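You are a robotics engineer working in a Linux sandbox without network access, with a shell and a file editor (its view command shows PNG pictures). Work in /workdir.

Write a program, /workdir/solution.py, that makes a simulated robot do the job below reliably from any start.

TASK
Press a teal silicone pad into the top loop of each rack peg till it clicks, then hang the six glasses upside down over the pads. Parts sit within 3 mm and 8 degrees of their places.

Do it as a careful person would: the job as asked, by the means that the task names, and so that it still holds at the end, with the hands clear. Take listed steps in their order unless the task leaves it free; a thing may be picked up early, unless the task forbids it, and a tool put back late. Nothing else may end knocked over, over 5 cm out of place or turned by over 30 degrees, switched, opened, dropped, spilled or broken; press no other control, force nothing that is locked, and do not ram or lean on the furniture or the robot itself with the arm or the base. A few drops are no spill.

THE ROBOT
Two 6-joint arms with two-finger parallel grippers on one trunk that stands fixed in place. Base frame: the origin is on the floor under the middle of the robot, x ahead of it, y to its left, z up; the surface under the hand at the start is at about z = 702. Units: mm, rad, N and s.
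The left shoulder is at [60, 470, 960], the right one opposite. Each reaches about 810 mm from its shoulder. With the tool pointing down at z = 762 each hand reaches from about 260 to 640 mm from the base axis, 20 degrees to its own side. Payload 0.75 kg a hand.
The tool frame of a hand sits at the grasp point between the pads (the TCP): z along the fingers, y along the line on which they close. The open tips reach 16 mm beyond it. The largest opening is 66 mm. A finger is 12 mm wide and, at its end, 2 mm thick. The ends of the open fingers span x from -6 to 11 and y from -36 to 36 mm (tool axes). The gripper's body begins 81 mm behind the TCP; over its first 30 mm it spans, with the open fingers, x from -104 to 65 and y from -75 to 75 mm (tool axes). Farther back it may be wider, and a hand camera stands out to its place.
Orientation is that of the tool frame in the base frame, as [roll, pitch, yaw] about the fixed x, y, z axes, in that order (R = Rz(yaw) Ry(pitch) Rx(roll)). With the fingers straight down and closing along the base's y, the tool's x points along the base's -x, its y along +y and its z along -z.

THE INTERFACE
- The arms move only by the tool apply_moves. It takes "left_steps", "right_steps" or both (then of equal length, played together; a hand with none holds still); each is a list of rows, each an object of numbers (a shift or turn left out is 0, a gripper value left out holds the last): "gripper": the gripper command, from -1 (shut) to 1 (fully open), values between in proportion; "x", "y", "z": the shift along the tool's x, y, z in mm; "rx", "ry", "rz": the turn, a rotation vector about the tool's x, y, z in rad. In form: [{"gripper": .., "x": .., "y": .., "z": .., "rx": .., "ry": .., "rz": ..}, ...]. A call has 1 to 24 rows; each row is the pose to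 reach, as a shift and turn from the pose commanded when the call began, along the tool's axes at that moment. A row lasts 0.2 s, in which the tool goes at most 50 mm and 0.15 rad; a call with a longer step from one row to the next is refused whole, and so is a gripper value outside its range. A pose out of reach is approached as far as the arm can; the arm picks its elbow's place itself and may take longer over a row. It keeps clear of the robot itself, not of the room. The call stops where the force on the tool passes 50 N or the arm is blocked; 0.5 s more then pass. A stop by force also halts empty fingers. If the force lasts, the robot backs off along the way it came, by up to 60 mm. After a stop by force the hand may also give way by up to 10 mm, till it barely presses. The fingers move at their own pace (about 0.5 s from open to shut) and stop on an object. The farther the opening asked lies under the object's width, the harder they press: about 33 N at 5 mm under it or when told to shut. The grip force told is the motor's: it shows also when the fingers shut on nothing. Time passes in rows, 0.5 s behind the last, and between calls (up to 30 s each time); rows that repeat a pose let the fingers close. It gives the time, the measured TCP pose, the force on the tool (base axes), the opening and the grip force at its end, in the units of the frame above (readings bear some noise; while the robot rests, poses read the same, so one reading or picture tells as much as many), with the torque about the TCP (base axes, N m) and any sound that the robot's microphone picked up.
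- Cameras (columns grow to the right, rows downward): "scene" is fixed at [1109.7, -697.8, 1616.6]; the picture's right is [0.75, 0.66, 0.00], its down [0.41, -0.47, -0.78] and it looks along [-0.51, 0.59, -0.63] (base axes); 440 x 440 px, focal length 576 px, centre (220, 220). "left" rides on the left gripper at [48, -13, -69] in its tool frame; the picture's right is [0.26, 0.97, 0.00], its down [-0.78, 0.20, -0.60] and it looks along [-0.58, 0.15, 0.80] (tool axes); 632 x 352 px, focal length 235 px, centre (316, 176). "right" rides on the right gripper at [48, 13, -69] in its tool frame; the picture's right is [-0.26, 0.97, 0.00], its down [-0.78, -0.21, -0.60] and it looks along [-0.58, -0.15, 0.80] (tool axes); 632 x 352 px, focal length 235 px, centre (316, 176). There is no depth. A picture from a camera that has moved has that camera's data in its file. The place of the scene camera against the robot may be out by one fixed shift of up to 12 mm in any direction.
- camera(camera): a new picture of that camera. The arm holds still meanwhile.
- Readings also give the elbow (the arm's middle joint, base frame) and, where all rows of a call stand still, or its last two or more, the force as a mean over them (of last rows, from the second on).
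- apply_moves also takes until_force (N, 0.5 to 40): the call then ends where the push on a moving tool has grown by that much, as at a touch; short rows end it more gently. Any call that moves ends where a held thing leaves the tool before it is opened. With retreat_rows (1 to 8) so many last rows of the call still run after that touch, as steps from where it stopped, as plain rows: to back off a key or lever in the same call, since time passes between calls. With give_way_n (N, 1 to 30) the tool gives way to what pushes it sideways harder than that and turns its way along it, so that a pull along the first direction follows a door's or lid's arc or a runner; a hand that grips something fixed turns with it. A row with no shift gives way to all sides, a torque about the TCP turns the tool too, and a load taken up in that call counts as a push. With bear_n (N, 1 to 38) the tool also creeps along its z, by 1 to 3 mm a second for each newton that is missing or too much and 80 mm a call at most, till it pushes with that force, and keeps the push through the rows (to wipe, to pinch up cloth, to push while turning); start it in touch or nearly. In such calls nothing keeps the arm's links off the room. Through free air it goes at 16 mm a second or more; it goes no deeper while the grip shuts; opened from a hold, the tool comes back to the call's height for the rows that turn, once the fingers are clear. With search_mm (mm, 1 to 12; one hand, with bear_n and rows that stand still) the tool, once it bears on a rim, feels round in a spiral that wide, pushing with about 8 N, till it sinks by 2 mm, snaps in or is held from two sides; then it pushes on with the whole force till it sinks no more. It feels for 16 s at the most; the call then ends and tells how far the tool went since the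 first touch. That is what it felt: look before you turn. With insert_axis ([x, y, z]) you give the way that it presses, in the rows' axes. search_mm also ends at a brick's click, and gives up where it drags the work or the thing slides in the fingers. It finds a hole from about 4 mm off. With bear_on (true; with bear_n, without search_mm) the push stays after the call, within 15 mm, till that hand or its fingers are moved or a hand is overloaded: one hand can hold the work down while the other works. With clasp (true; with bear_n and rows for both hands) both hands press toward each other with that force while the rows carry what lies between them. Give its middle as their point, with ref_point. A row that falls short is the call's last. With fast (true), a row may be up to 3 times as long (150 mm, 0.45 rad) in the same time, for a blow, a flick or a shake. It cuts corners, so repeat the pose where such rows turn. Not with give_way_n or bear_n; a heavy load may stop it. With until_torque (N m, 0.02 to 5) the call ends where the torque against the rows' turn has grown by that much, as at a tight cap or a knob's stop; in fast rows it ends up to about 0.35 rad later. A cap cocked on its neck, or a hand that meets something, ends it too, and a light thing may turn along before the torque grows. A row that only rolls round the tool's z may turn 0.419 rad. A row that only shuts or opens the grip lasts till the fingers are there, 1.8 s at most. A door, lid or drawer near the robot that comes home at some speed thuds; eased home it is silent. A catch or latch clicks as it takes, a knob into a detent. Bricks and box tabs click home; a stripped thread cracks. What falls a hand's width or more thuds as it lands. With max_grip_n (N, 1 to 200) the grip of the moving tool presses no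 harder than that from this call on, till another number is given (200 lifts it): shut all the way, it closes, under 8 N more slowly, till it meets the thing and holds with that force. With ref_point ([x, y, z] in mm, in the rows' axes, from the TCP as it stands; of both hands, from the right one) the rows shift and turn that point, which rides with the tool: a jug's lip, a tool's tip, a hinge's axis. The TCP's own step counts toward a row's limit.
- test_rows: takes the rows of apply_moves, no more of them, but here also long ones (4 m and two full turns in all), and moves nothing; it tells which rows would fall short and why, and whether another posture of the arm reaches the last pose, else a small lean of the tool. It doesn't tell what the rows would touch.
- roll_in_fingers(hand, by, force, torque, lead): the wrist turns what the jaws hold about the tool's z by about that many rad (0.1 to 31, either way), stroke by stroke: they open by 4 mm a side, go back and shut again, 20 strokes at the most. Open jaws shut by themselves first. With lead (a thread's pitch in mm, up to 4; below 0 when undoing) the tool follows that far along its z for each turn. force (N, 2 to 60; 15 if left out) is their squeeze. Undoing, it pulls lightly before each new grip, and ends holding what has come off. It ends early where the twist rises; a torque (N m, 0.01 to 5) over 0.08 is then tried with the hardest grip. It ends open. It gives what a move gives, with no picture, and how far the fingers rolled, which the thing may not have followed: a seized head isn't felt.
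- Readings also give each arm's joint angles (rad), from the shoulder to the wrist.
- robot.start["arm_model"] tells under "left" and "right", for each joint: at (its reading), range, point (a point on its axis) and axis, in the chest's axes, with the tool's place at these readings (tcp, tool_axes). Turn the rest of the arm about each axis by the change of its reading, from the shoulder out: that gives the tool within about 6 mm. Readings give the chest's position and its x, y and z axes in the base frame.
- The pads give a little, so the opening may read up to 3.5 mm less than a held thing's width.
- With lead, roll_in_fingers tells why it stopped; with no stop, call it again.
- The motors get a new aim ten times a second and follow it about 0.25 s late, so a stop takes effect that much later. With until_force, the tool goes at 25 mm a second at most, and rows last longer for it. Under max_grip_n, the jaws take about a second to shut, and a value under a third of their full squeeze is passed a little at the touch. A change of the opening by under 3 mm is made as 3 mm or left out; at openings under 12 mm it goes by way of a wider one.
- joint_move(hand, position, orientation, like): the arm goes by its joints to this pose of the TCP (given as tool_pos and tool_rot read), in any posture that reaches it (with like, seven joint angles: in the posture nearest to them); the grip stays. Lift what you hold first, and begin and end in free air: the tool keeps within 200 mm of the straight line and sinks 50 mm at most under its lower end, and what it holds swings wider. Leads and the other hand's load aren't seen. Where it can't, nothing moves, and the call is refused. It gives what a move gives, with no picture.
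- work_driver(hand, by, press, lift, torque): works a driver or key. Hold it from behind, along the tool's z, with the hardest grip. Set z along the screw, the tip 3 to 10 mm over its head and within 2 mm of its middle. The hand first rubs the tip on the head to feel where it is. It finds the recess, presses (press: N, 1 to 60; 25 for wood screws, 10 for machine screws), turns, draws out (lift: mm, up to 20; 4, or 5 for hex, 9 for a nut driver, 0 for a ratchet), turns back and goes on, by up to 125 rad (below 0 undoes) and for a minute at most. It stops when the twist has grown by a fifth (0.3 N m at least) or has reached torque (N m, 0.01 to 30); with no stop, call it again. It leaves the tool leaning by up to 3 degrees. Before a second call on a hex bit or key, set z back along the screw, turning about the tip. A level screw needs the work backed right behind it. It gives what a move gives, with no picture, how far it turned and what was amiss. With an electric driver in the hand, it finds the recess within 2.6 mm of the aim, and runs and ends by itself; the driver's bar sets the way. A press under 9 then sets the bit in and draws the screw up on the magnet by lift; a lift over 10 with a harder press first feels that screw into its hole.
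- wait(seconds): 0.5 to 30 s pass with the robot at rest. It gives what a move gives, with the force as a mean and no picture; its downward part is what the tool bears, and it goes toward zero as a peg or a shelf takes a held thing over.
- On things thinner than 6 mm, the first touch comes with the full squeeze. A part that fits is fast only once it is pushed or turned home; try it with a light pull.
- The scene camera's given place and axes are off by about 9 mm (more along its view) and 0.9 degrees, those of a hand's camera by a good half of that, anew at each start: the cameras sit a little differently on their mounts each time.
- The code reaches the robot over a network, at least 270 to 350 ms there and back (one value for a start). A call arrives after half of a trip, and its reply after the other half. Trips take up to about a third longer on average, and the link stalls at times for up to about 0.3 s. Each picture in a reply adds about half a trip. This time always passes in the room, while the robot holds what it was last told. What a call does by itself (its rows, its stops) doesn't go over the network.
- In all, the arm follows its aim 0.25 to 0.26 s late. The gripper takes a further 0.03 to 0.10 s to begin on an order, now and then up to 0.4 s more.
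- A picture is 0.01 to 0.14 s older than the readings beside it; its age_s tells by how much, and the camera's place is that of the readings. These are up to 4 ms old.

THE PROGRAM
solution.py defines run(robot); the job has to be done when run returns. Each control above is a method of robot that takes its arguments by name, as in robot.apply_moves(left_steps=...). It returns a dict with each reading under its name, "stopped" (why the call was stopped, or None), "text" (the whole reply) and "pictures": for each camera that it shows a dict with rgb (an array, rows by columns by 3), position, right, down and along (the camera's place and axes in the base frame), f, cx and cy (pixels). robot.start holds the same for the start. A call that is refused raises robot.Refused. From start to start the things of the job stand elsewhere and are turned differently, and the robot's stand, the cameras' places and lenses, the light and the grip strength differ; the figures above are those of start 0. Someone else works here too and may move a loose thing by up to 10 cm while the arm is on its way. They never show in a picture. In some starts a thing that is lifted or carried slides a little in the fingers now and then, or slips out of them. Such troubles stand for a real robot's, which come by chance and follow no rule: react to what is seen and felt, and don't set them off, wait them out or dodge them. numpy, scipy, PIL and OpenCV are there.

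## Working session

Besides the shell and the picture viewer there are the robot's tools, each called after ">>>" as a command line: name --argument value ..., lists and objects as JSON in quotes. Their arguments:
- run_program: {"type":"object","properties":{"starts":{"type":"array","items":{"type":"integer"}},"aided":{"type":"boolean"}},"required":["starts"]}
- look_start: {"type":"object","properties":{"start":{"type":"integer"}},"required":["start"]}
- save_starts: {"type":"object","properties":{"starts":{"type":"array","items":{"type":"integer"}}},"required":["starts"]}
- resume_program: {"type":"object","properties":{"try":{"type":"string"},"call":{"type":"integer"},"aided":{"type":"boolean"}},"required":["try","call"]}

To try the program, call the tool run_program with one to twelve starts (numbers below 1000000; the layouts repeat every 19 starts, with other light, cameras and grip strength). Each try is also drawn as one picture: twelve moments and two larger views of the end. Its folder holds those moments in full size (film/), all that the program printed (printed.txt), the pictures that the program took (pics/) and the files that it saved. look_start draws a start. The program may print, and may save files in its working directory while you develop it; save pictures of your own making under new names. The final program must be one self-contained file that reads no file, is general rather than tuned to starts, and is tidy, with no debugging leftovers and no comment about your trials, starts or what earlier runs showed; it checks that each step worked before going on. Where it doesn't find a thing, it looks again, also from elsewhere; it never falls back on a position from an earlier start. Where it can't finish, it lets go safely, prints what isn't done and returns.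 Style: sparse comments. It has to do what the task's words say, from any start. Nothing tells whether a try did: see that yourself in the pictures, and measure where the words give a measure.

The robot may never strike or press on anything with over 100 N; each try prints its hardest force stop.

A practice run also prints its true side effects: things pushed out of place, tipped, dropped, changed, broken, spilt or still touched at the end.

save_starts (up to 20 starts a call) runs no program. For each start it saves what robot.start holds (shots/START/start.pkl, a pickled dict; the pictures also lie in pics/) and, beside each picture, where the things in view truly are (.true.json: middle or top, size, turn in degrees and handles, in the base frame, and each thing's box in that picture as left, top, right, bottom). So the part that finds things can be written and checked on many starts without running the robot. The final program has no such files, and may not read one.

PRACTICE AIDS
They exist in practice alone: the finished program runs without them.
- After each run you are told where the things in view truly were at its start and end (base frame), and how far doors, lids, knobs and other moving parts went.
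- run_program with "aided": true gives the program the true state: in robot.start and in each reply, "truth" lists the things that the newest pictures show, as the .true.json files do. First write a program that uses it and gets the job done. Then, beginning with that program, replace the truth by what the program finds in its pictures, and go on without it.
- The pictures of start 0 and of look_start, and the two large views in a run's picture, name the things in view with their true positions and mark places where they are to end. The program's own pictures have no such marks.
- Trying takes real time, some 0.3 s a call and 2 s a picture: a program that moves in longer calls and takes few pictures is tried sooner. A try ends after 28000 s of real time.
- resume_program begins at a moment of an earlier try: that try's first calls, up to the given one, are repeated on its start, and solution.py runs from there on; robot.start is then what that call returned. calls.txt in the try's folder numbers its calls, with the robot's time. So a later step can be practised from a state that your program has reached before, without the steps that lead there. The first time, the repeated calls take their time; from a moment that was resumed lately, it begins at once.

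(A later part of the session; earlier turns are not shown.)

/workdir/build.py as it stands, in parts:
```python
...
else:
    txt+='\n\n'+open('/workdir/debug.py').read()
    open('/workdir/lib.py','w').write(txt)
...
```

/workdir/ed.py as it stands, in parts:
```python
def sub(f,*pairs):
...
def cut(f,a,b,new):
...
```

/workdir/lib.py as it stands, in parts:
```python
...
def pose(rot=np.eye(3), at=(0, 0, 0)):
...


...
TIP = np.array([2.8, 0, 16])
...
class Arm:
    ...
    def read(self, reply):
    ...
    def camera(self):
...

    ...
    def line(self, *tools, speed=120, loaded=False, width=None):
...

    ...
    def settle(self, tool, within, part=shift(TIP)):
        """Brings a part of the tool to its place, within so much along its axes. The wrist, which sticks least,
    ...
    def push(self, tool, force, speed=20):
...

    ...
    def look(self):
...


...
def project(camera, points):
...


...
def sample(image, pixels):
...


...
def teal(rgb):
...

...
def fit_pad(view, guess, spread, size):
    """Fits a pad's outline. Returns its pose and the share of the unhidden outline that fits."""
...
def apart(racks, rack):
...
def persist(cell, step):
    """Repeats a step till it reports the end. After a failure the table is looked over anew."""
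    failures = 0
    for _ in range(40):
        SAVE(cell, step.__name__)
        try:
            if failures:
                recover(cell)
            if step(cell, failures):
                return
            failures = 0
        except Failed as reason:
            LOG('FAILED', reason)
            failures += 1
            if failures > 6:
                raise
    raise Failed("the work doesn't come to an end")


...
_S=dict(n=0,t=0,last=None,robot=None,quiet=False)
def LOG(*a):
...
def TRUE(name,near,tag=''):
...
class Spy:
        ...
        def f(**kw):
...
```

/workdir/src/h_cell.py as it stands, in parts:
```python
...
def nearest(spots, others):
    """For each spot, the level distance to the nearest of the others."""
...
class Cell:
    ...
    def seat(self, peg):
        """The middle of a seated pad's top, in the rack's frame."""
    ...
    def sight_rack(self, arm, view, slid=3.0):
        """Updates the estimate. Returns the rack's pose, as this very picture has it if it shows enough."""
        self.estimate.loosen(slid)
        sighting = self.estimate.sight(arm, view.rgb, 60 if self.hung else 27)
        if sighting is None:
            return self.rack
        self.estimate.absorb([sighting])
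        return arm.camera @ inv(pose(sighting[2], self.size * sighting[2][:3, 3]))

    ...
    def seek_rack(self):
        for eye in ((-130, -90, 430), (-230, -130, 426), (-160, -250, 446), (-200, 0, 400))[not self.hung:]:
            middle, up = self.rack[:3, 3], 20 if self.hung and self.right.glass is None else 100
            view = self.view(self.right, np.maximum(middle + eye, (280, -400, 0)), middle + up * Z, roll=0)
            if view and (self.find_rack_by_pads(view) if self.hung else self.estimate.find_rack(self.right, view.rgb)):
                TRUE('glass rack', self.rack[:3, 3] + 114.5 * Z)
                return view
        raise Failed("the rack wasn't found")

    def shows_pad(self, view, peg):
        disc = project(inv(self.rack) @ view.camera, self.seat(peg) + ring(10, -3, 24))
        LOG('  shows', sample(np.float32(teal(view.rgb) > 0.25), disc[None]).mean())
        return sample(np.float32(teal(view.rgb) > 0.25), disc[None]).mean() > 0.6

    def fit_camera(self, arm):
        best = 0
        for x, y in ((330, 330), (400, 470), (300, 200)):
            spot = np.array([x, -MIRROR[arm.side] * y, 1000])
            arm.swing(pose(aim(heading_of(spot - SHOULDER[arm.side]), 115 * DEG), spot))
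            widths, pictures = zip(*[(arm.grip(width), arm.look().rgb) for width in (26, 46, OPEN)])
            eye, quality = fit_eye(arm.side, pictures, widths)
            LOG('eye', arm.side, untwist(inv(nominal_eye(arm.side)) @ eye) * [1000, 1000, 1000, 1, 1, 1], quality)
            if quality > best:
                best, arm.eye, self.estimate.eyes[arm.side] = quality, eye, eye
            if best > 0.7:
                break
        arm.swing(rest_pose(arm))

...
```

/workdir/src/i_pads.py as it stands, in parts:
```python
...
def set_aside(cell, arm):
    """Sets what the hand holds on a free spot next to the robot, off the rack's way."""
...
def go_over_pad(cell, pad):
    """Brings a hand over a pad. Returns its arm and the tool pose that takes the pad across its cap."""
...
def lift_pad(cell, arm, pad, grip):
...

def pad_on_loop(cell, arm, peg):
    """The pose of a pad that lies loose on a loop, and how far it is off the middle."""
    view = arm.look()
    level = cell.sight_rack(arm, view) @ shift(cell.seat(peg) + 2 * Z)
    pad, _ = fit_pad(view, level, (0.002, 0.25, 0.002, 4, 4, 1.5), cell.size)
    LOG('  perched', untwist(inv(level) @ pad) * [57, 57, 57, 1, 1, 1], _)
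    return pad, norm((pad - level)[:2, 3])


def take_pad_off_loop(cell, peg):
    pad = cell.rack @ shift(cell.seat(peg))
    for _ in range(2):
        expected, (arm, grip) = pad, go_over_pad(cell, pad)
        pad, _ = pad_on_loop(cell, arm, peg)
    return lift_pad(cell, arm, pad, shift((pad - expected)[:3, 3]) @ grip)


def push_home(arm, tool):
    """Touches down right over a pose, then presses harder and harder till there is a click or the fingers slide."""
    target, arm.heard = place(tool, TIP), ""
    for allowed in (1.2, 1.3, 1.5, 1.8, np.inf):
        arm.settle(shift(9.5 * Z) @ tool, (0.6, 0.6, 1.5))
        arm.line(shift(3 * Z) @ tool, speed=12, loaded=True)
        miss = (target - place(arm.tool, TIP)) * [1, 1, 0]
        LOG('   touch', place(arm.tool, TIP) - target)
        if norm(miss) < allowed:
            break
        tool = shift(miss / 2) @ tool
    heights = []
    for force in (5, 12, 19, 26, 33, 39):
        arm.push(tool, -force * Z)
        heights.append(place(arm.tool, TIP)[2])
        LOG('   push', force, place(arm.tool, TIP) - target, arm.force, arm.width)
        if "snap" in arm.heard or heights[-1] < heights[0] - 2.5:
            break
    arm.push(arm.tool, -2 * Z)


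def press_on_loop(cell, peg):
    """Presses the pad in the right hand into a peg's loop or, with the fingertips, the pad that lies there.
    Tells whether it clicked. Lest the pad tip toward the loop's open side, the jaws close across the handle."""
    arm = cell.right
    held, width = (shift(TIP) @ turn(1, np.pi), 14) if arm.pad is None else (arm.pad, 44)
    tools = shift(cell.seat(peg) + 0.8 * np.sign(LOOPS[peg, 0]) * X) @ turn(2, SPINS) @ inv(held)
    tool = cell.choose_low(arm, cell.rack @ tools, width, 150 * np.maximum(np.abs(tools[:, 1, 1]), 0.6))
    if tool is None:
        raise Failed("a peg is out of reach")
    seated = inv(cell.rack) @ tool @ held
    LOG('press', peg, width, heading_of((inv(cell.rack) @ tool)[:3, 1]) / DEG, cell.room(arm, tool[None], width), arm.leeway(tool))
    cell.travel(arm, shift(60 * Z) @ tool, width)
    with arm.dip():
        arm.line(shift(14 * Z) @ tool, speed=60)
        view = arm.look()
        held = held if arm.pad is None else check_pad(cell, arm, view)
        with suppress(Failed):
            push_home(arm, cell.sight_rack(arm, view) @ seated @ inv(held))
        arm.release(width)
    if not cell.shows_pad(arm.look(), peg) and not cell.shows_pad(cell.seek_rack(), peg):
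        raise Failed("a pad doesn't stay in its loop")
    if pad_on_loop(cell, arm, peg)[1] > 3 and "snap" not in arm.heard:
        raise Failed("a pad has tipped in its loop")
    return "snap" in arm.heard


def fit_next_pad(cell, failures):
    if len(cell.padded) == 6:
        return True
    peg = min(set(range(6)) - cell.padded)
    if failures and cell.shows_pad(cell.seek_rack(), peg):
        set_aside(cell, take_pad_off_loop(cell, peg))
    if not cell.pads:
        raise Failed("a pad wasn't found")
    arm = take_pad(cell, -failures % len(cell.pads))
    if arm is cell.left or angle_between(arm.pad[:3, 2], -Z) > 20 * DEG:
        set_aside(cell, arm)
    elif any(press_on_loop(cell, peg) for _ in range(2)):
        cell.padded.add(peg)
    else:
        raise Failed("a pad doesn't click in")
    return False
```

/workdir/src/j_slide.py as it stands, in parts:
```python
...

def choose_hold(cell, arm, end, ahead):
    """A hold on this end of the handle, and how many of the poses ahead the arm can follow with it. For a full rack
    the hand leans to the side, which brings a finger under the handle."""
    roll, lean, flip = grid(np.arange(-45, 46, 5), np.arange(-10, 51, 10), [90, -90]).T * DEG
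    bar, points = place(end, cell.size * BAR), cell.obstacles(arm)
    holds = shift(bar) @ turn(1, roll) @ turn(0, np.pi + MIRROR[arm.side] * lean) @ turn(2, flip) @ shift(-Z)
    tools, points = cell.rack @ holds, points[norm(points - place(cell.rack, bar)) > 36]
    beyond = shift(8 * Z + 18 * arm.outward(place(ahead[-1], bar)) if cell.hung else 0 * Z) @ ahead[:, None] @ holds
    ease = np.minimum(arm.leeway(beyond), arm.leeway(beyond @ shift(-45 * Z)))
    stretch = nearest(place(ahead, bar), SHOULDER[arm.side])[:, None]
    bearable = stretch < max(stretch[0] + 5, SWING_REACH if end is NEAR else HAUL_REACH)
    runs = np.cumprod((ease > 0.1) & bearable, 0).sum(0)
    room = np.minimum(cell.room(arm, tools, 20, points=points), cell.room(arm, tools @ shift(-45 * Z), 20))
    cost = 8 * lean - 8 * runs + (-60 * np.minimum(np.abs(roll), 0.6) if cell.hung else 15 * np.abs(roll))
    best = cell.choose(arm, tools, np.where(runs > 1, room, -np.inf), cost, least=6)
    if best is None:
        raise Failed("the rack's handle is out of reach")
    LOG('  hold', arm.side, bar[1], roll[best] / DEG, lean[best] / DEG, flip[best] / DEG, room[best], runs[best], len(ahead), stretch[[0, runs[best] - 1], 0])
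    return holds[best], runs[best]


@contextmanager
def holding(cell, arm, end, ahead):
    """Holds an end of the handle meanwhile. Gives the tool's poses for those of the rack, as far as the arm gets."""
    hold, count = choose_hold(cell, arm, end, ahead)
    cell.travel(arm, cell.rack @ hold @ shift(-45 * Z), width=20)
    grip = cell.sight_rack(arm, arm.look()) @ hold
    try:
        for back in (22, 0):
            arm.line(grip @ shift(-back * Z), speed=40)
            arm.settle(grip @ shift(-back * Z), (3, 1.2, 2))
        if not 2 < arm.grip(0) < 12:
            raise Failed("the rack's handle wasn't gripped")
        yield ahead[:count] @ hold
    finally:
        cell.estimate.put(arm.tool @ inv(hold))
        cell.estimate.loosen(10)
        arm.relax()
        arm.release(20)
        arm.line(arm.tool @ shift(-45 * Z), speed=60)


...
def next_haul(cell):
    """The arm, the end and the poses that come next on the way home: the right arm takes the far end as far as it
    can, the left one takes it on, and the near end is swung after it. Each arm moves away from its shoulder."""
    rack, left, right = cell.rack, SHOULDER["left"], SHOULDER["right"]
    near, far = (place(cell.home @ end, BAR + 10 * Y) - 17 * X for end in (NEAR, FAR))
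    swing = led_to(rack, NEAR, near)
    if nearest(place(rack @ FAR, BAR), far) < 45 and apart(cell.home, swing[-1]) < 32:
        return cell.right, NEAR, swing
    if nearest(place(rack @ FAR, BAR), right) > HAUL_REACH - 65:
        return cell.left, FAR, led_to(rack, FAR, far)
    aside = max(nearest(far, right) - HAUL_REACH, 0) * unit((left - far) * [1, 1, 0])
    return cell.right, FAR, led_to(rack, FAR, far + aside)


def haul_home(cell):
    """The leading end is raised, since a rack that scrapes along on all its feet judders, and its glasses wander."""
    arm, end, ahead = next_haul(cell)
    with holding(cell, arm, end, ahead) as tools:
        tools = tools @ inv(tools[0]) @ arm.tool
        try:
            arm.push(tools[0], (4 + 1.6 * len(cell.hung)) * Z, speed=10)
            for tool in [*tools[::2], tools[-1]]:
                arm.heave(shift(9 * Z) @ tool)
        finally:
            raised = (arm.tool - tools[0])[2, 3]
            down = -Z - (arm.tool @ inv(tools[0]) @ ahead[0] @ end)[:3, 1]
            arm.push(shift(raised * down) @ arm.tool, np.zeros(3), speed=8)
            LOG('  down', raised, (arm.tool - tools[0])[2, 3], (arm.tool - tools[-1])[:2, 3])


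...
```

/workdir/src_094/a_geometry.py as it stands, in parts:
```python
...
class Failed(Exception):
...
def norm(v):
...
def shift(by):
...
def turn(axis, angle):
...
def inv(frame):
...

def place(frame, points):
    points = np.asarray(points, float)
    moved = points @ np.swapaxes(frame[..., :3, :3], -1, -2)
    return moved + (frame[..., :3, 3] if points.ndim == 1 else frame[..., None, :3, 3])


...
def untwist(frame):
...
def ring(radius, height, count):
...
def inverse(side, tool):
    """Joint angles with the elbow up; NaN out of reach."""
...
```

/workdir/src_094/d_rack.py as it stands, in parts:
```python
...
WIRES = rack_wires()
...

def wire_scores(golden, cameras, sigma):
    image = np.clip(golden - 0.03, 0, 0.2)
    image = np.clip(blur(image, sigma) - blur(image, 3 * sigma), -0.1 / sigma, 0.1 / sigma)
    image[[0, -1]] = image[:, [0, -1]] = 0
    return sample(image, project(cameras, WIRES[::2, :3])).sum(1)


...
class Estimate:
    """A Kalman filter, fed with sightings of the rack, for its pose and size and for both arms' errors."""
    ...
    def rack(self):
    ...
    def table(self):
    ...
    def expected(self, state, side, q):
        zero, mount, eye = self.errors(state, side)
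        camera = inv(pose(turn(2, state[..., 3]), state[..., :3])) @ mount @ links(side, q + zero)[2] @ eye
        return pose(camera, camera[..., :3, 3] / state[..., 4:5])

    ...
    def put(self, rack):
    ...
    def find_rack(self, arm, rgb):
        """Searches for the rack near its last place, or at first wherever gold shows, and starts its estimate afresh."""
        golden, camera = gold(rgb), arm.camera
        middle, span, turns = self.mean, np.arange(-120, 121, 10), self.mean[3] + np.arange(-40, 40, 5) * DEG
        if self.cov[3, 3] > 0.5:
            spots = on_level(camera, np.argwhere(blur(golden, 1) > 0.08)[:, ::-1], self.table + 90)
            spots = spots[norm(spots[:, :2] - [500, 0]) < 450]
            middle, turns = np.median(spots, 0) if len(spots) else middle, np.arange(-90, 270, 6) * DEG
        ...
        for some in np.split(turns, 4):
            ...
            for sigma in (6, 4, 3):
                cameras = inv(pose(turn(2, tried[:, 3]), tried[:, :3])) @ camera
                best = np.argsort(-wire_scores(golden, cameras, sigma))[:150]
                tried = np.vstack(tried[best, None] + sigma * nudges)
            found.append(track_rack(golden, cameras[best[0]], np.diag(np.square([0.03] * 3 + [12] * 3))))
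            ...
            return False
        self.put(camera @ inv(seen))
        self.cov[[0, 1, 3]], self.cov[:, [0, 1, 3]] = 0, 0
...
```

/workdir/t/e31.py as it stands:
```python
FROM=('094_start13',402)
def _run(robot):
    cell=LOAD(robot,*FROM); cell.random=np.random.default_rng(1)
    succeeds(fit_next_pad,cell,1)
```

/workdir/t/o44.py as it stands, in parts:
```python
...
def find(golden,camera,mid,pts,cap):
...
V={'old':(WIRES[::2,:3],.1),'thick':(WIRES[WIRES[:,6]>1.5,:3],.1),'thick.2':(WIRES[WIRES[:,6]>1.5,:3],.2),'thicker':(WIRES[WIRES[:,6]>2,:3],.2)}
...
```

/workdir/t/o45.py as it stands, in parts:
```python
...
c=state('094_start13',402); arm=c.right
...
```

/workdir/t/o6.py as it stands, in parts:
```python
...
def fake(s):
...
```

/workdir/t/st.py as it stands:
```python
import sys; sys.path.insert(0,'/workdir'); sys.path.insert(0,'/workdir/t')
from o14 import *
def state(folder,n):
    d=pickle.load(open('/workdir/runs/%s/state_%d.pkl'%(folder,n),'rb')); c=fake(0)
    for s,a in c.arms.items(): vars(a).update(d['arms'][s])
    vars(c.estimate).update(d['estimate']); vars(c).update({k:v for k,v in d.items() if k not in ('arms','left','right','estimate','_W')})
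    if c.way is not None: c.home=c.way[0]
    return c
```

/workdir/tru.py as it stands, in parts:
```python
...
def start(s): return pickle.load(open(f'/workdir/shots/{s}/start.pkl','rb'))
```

```bash
cd /workdir && cat >> t/o45.py <<'E'
    exec(open('/workdir/t/o44.py').read().split("C=pickle.load(open('/tmp/finds.pkl','rb'))")[1].split('print(len(C)')[0])
    for name,(pts,cap) in V.items():
        print('   ',name,[round(find(G,cm,np.array([0,0,0.]),pts,cap)) for cm in (g,pose(g,g[:3,3]*c.size))])
E
python t/o45.py | grep -v "("
```

```text
    old [1, 64]
    thick [0, 3]
    thick.2 [1, 4]
    thicker [0, 4]
    old [0, 54]
    thick [1, 2]
    thick.2 [1, 4]
    thicker [2, 4]
    old [4, 3]
    thick [2, 3]
    thick.2 [2, 2]
    thicker [3, 2]
```

View /workdir/v1.png

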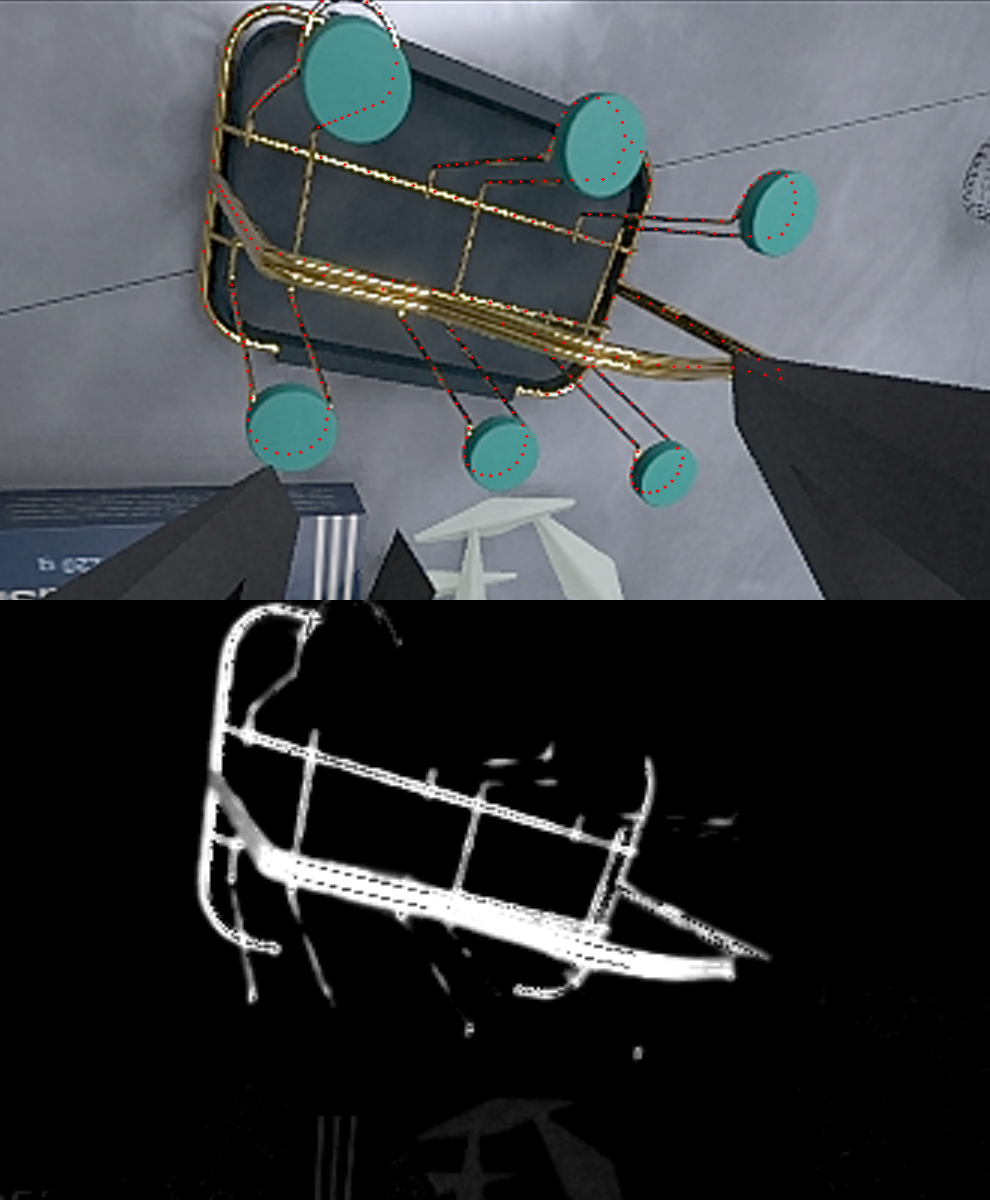

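```bash
cd /workdir && python - <<'E'
from ed import *
sub('src/d_rack.py',
('def wire_scores(golden, cameras, sigma):','def wire_scores(golden, cameras, sigma, wires=WIRES[::2]):'),
('project(cameras, WIRES[::2, :3])','project(cameras, wires[:, :3])'),
('''                cameras = inv(pose(turn(2, tried[:, 3]), tried[:, :3])) @ camera
                best = np.argsort(-wire_scores(golden, cameras, sigma))[:150]
''','''                cameras = scaled(inv(pose(turn(2, tried[:, 3]), tried[:, :3])) @ camera, 1 / self.size)
                best = np.argsort(-wire_scores(golden, cameras, sigma, WIRES[WIRES[:, 6] > 1.5]))[:150]
'''),
('self.put(camera @ inv(seen))','self.put(camera @ inv(scaled(seen, self.size)))'),
('return pose(camera, camera[..., :3, 3] / state[..., 4:5])','return scaled(camera, 1 / state[..., 4:5])'))
sub('src/h_cell.py',('inv(pose(sighting[2], self.size * sighting[2][:3, 3]))','inv(scaled(sighting[2], self.size))'))
sub('src/a_geometry.py',('''def place(frame''','''def scaled(frame, factor):
    return pose(frame, factor * frame[..., :3, 3])


def place(frame'''))
sub('src/i_pads.py',
('''def pad_on_loop(cell, arm, peg):
    """The pose of a pad that lies loose on a loop, and how far it is off the middle."""
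    view = arm.look()
    level = cell.sight_rack(arm, view) @ shift(cell.seat(peg) + 2 * Z)
    pad, _ = fit_pad(view, level, (0.002, 0.25, 0.002, 4, 4, 1.5), cell.size)
    LOG('  perched', untwist(inv(level) @ pad) * [57, 57, 57, 1, 1, 1], _)
    return pad, norm((pad - level)[:2, 3])


def take_pad_off_loop(cell, peg):
    pad = cell.rack @ shift(cell.seat(peg))
    for _ in range(2):
        expected, (arm, grip) = pad, go_over_pad(cell, pad)
        pad, _ = pad_on_loop(cell, arm, peg)
    return lift_pad(cell, arm, pad, shift((pad - expected)[:3, 3]) @ grip)
''','''def pad_on_loop(cell, arm, peg):
    """The pose of the pad on the loop under a hand, or None."""
    view = arm.look()
    level = cell.sight_rack(arm, view) @ shift(cell.seat(peg) + 2 * Z)
    if sample(teal(view.rgb), project(inv(level) @ view.camera, ring(9, -4, 24))[None]).clip(0, 0.3).mean() < 0.15:
        return None
    return fit_pad(view, level, (0.002, 0.25, 0.002, 4, 4, 1.5), cell.size)[0]


def clear_loop(cell, peg):
    """If a pad lies loose on a loop, takes it off and sets it on the table."""
    pad = cell.rack @ shift(cell.seat(peg))
    for _ in range(2):
        arm, grip = go_over_pad(cell, pad)
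        expected, pad = pad, pad_on_loop(cell, arm, peg)
        if pad is None:
            return
        LOG('  perched', untwist(inv(expected) @ pad) * [57, 57, 57, 1, 1, 1])
    set_aside(cell, lift_pad(cell, arm, pad, shift((pad - expected)[:3, 3]) @ grip))
'''),
('''    if not cell.shows_pad(arm.look(), peg) and not cell.shows_pad(cell.seek_rack(), peg):
        raise Failed("a pad doesn't stay in its loop")
    if pad_on_loop(cell, arm, peg)[1] > 3 and "snap" not in arm.heard:
        raise Failed("a pad has tipped in its loop")
    return "snap" in arm.heard
''','''    pad, clicked = pad_on_loop(cell, arm, peg), "snap" in arm.heard
    LOG('  lies', pad is not None and untwist(inv(cell.rack @ shift(cell.seat(peg))) @ pad) * [57, 57, 57, 1, 1, 1])
    if not clicked and (pad is None or nearest(pad[:3, 3], place(cell.rack, cell.seat(peg))) > 3):
        raise Failed("a pad doesn't stay in its loop")
    return clicked
'''),
('''    if failures and cell.shows_pad(cell.seek_rack(), peg):
        set_aside(cell, take_pad_off_loop(cell, peg))
''','''    if failures:
        clear_loop(cell, peg)
'''))
cut('src/h_cell.py','    def shows_pad','    def fit_camera','')
sub('src/h_cell.py',('''                TRUE('glass rack', self.rack[:3, 3] + 114.5 * Z)
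                return view
''','''                TRUE('glass rack', self.rack[:3, 3] + 114.5 * Z)
                return
'''))
E
grep -n "shows_pad\|seek_rack()" src/*.py; python build.py; cat > t/o46.py <<'E'
from st import *
import json,subprocess,glob
def told(f):
    j=json.load(open(f[:-3]+'json')); return pose(np.c_[j['right'],j['down'],j['along']],j['position'])
for d in sorted(glob.glob('/workdir/runs/094*')+glob.glob('/workdir/runs/068*')+glob.glob('/workdir/runs/067*')):
    run=d.split('/')[-1]; s=int(run.split('start')[1])
    if not glob.glob(d+'/pics/*.png'): continue
    n=min(int(f.split('_')[-1][:-4]) for f in glob.glob(d+'/state_*')); ref=state(run,n); c=fake(s); c.estimate=Estimate(c.arms); arm=c.right
    arm.eye=c.estimate.eyes['right']=ref.estimate.eyes['right']
    l=[l for l in open(d+'/log.txt') if ' find ' in l][0]; f=subprocess.check_output(['/workdir/P',run,l.split()[0]]).decode().strip()
    st=start(s); E=inv(pose(Rotation.from_euler('xyz',st['right_tool_rot']).as_matrix(),st['right_tool_pos']))@told(d+'/pics/000_right.png')
    arm.q=inverse('right',told(f)@inv(E)); lib._S['quiet']=False; print(run,l.strip(),end=' ')
    ok=c.estimate.find_rack(arm,cv2.imread(f)[...,::-1].copy()); print('     ',ok,round(apart(c.rack,ref.rack))) if not ok or apart(c.rack,ref.rack)>25 else 0
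E
python t/o46.py
```

```text
src/h_cell.py:188:        self.seek_rack()
src/j_slide.py:129:        cell.seek_rack()
src/k_glasses.py:225:        cell.seek_rack()
src/z_run.py:43:        cell.seek_rack()
067_start0 18 29 find [140, 142, 97, 94] find [140, 141, 96, 97]
067_start10 18 30 find [45, 153, 53, 83] find [30, 154, 28, 84]
067_start11 18 30 find [196, 194, 109, 114] find [30, 193, 30, 112]
067_start5 18 30 find [52, 142, 42, 106] find [41, 144, 34, 104]
067_start7 18 29 find [198, 196, 46, 129] find [197, 196, 79, 123]
067_start8 18 31 find [175, 170, 97, 104] find [173, 175, 106, 104]
068_start12 18 30 find [43, 129, 41, 72] find [49, 128, 30, 77]
068_start15 18 30 find [169, 170, 67, 101] find [45, 169, 39, 98]
068_start16 18 28 find [153, 154, 26, 103] find [152, 153, 66, 105]
068_start18 18 30 find [43, 157, 42, 83] find [48, 159, 38, 77]
068_start20 18 31 find [173, 173, 109, 106] find [170, 172, 107, 107]
068_start21 18 30 find [36, 131, 63, 76] find [49, 131, 42, 75]
068_start25 18 29 find [168, 168, 59, 101] find [168, 167, 59, 112]
068_start32 18 29 find [77, 134, 64, 65] find [139, 137, 72, 62]
094_start13 18 30 find [73, 168, 84, 117] find [165, 168, 83, 115]
094_start14 18 29 find [177, 179, 79, 120] find [175, 177, 76, 119]
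094_start2 18 30 find [43, 117, 22, 61] find [33, 117, 25, 62]
094_start20 18 30 find [177, 180, 110, 109] find [180, 175, 109, 114]
094_start25 18 29 find [165, 167, 56, 87] find [37, 170, 35, 109]
094_start3 18 28 find [150, 150, 93, 94] find [20, 149, 22, 94]
094_start4 18 29 find [57, 180, 70, 106] find [63, 184, 72, 108]
094_start9 18 30 find [137, 139, 81, 81] find [137, 135, 82, 81]
```

```bash
cd /workdir && python build.py t/e31.py
```

```text
(no output)
```

>>> resume_program --try "094_start13" --call 402 --aided true

```text
start 13: the program ran to its end; ended at 948 s after 38 calls; force stops 0; side effects: drip tray was pushed out of place; picture: runs/098_start13/film.png
truly, at the start (base frame, mm): embossed glass middle [332.0, 488.0, 757.0], turned -32.0 degrees; embossed glass middle [673.0, 448.0, 757.0], turned -94.0 degrees; embossed glass middle [351.0, 362.0, 757.0], turned -69.0 degrees; embossed glass middle [348.0, 231.0, 757.0], turned -150.0 degrees; embossed glass middle [572.0, 375.0, 757.0], turned 95.0 degrees; embossed glass middle [683.0, 254.0, 757.0], turned -83.0 degrees; silicone pad middle [514.0, -230.0, 714.0], turned 104.0 degrees; silicone pad middle [573.0, -60.0, 714.0], turned -149.0 degrees; silicone pad middle [375.0, -251.0, 714.0], turned 134.0 degrees; silicone pad middle [396.0, 32.0, 714.0], turned 84.0 degrees; silicone pad middle [432.0, -67.0, 714.0], turned 12.0 degrees; silicone pad middle [516.0, -118.0, 714.0], turned 171.0 degrees; glass rack middle [536.0, 110.0, 818.0], turned -79.0 degrees; drip tray middle [536.0, 110.0, 713.0], turned -79.0 degrees; folded paper middle [574.0, -187.0, 711.0], its own corners [[564.0, -125.0, 719.0], [577.0, -251.0, 706.0], [584.0, -250.0, 706.0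], [570.0, -124.0, 719.0]], 100% lying open; tea box flap middle [572.0, -287.0, 784.0], turned to 143.0 degrees (shut 0.0, open 160.0)
truly, at the end (base frame, mm): embossed glass middle [332.0, 488.0, 757.0], turned -32.0 degrees; embossed glass middle [673.0, 448.0, 757.0], turned -94.0 degrees; embossed glass middle [351.0, 362.0, 757.0], turned -69.0 degrees; embossed glass middle [348.0, 231.0, 757.0], turned -150.0 degrees; embossed glass middle [572.0, 375.0, 757.0], turned 95.0 degrees; embossed glass middle [683.0, 254.0, 757.0], turned -83.0 degrees; silicone pad middle [454.0, -161.0, 872.0], turned 118.0 degrees; silicone pad middle [280.0, -299.0, 872.0], turned -124.0 degrees; silicone pad middle [335.0, -123.0, 872.0], turned 75.0 degrees; silicone pad middle [426.0, -250.0, 872.0], turned -56.0 degrees; silicone pad middle [399.0, -336.0, 872.0], turned 74.0 degrees; silicone pad middle [307.0, -212.0, 872.0], turned 150.0 degrees; glass rack middle [369.0, -223.0, 818.0], turned -107.0 degrees; drip tray middle [369.0, -224.0, 713.0], turned -107.0 degrees; tea box flap middle [572.0, -282.0, 779.0], turned to 143.0 degrees (shut 0.0, open 160.0); crisp box middle [537.0, -438.0, 729.0], turned -100.0 degrees
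truly, parts that move: tea box flap turns from 0 (shut) to 160 (open) degrees: 143 at the start, 143 to 143 on the way, 143 at the end
```

```bash
cd /workdir && ./L 098_start13 | cut -c1-200
```

```text
/workdir/runs/098_start13
405 879 perched [0.09 13.7 0.04 7.43 2.27 1.04]
407 882 perched [0.08 -4.24 -0.06 -0.4 0.29 -0.14]
410 887 between [0.33 -0.21 -0.9 ] 0.98
411 890 gripped 31.9
413 892 held [-0. 0.09 -0.23] 0.97 31.9
413 892 aside [258. -40. 723.71] lean 5.32
420 908 pad right [257.92 -39.71 723.67] [-0.08 0.29 -0.03] 0.92 lean 0.0 
424 915 between [-0.68 0.32 0.59] 0.96
425 917 gripped 30.0
427 920 held [0.35 -0.12 -0.64] 0.94 30.0
427 920 press 5 44 35.0 [7.51] 0.72
430 928 held [-0.68 0.22 1.16] 1.0 31.6
433 934 touch [-0.1 -0.38 2.99]
434 936 push 5 [1.11 1.06 2.66] [2.4 -0.1 16.6] 31.6
435 938 push 12 [1.1 0.96 2.56] [0.6 -0.7 22.3] 31.6
436 940 ! None snap
436 940 push 19 [0.89 0.37 1.37] [-1.3 -1.8 25.5] 31.6
440 947 lies [-0. 0.57 -0.05 -0.58 -0.42 2.66]
```

```bash
cd /workdir && python - <<'E'
from ed import *
cut('src/i_pads.py','    for allowed in (1.2, 1.3','    arm.push(arm.tool, -2 * Z)','''    for allowed in (1.3, 1.4, 1.6, 1.9, np.inf):
        arm.settle(shift(9.5 * Z) @ tool, (0.6, 0.6, 1.5))
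        arm.line(shift(3 * Z) @ tool, speed=12, loaded=True)
        LOG('   touch', place(arm.tool, TIP) - target)
        if nearest(place(arm.tool, TIP), target) < allowed + 0.5:
            arm.push(tool, -5 * Z)
            LOG('   push', 5, place(arm.tool, TIP) - target, arm.force, arm.width)
        touch = place(arm.tool, TIP)
        if nearest(touch, target) < allowed or "snap" in arm.heard:
            break
        tool = shift((target - touch) * [0.5, 0.5, 0]) @ tool
    for force in (12, 19, 26, 33, 39):
        if "snap" in arm.heard or place(arm.tool, TIP)[2] < touch[2] - 2.5:
            break
        arm.push(tool, -force * Z)
        LOG('   push', force, place(arm.tool, TIP) - target, arm.force, arm.width)
''')
sub('src/j_slide.py',
('def choose_hold(cell, arm, end, ahead):','def choose_hold(cell, arm, end, ahead, lifting):'),
('''with it. For a full rack
    the hand''','''with it. For lifting,
    the hand'''),
('if cell.hung else 0 * Z','if lifting else 0 * Z'),('0.6) if cell.hung else','0.6) if lifting else'),
('def holding(cell, arm, end, ahead):','def holding(cell, arm, end, ahead, lifting=False):'),
('choose_hold(cell, arm, end, ahead)\n','choose_hold(cell, arm, end, ahead, lifting)\n'),
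('with holding(cell, arm, end, ahead) as','with holding(cell, arm, end, ahead, lifting=True) as'))
sub('debug.py',("return cell\ndef gauge","cell.random=np.random.default_rng(1) if 'random' not in d else cell.random; return cell\ndef gauge"))
E
python build.py; cat F
```

```text
#!/bin/bash
# F run : failures and ends of each start
for d in /workdir/runs/${1}*; do echo "== $(basename $d)"; grep 'FAILED\|END\| ! \|slide: off' $d/log.txt | grep -v 'None snap' | sed 's/  */ /g; s/\[ /[/g; s/(the readings.*//; s/hand out of reach, approached as far as the arm can/OOR/' | cut -c1-140; done
```

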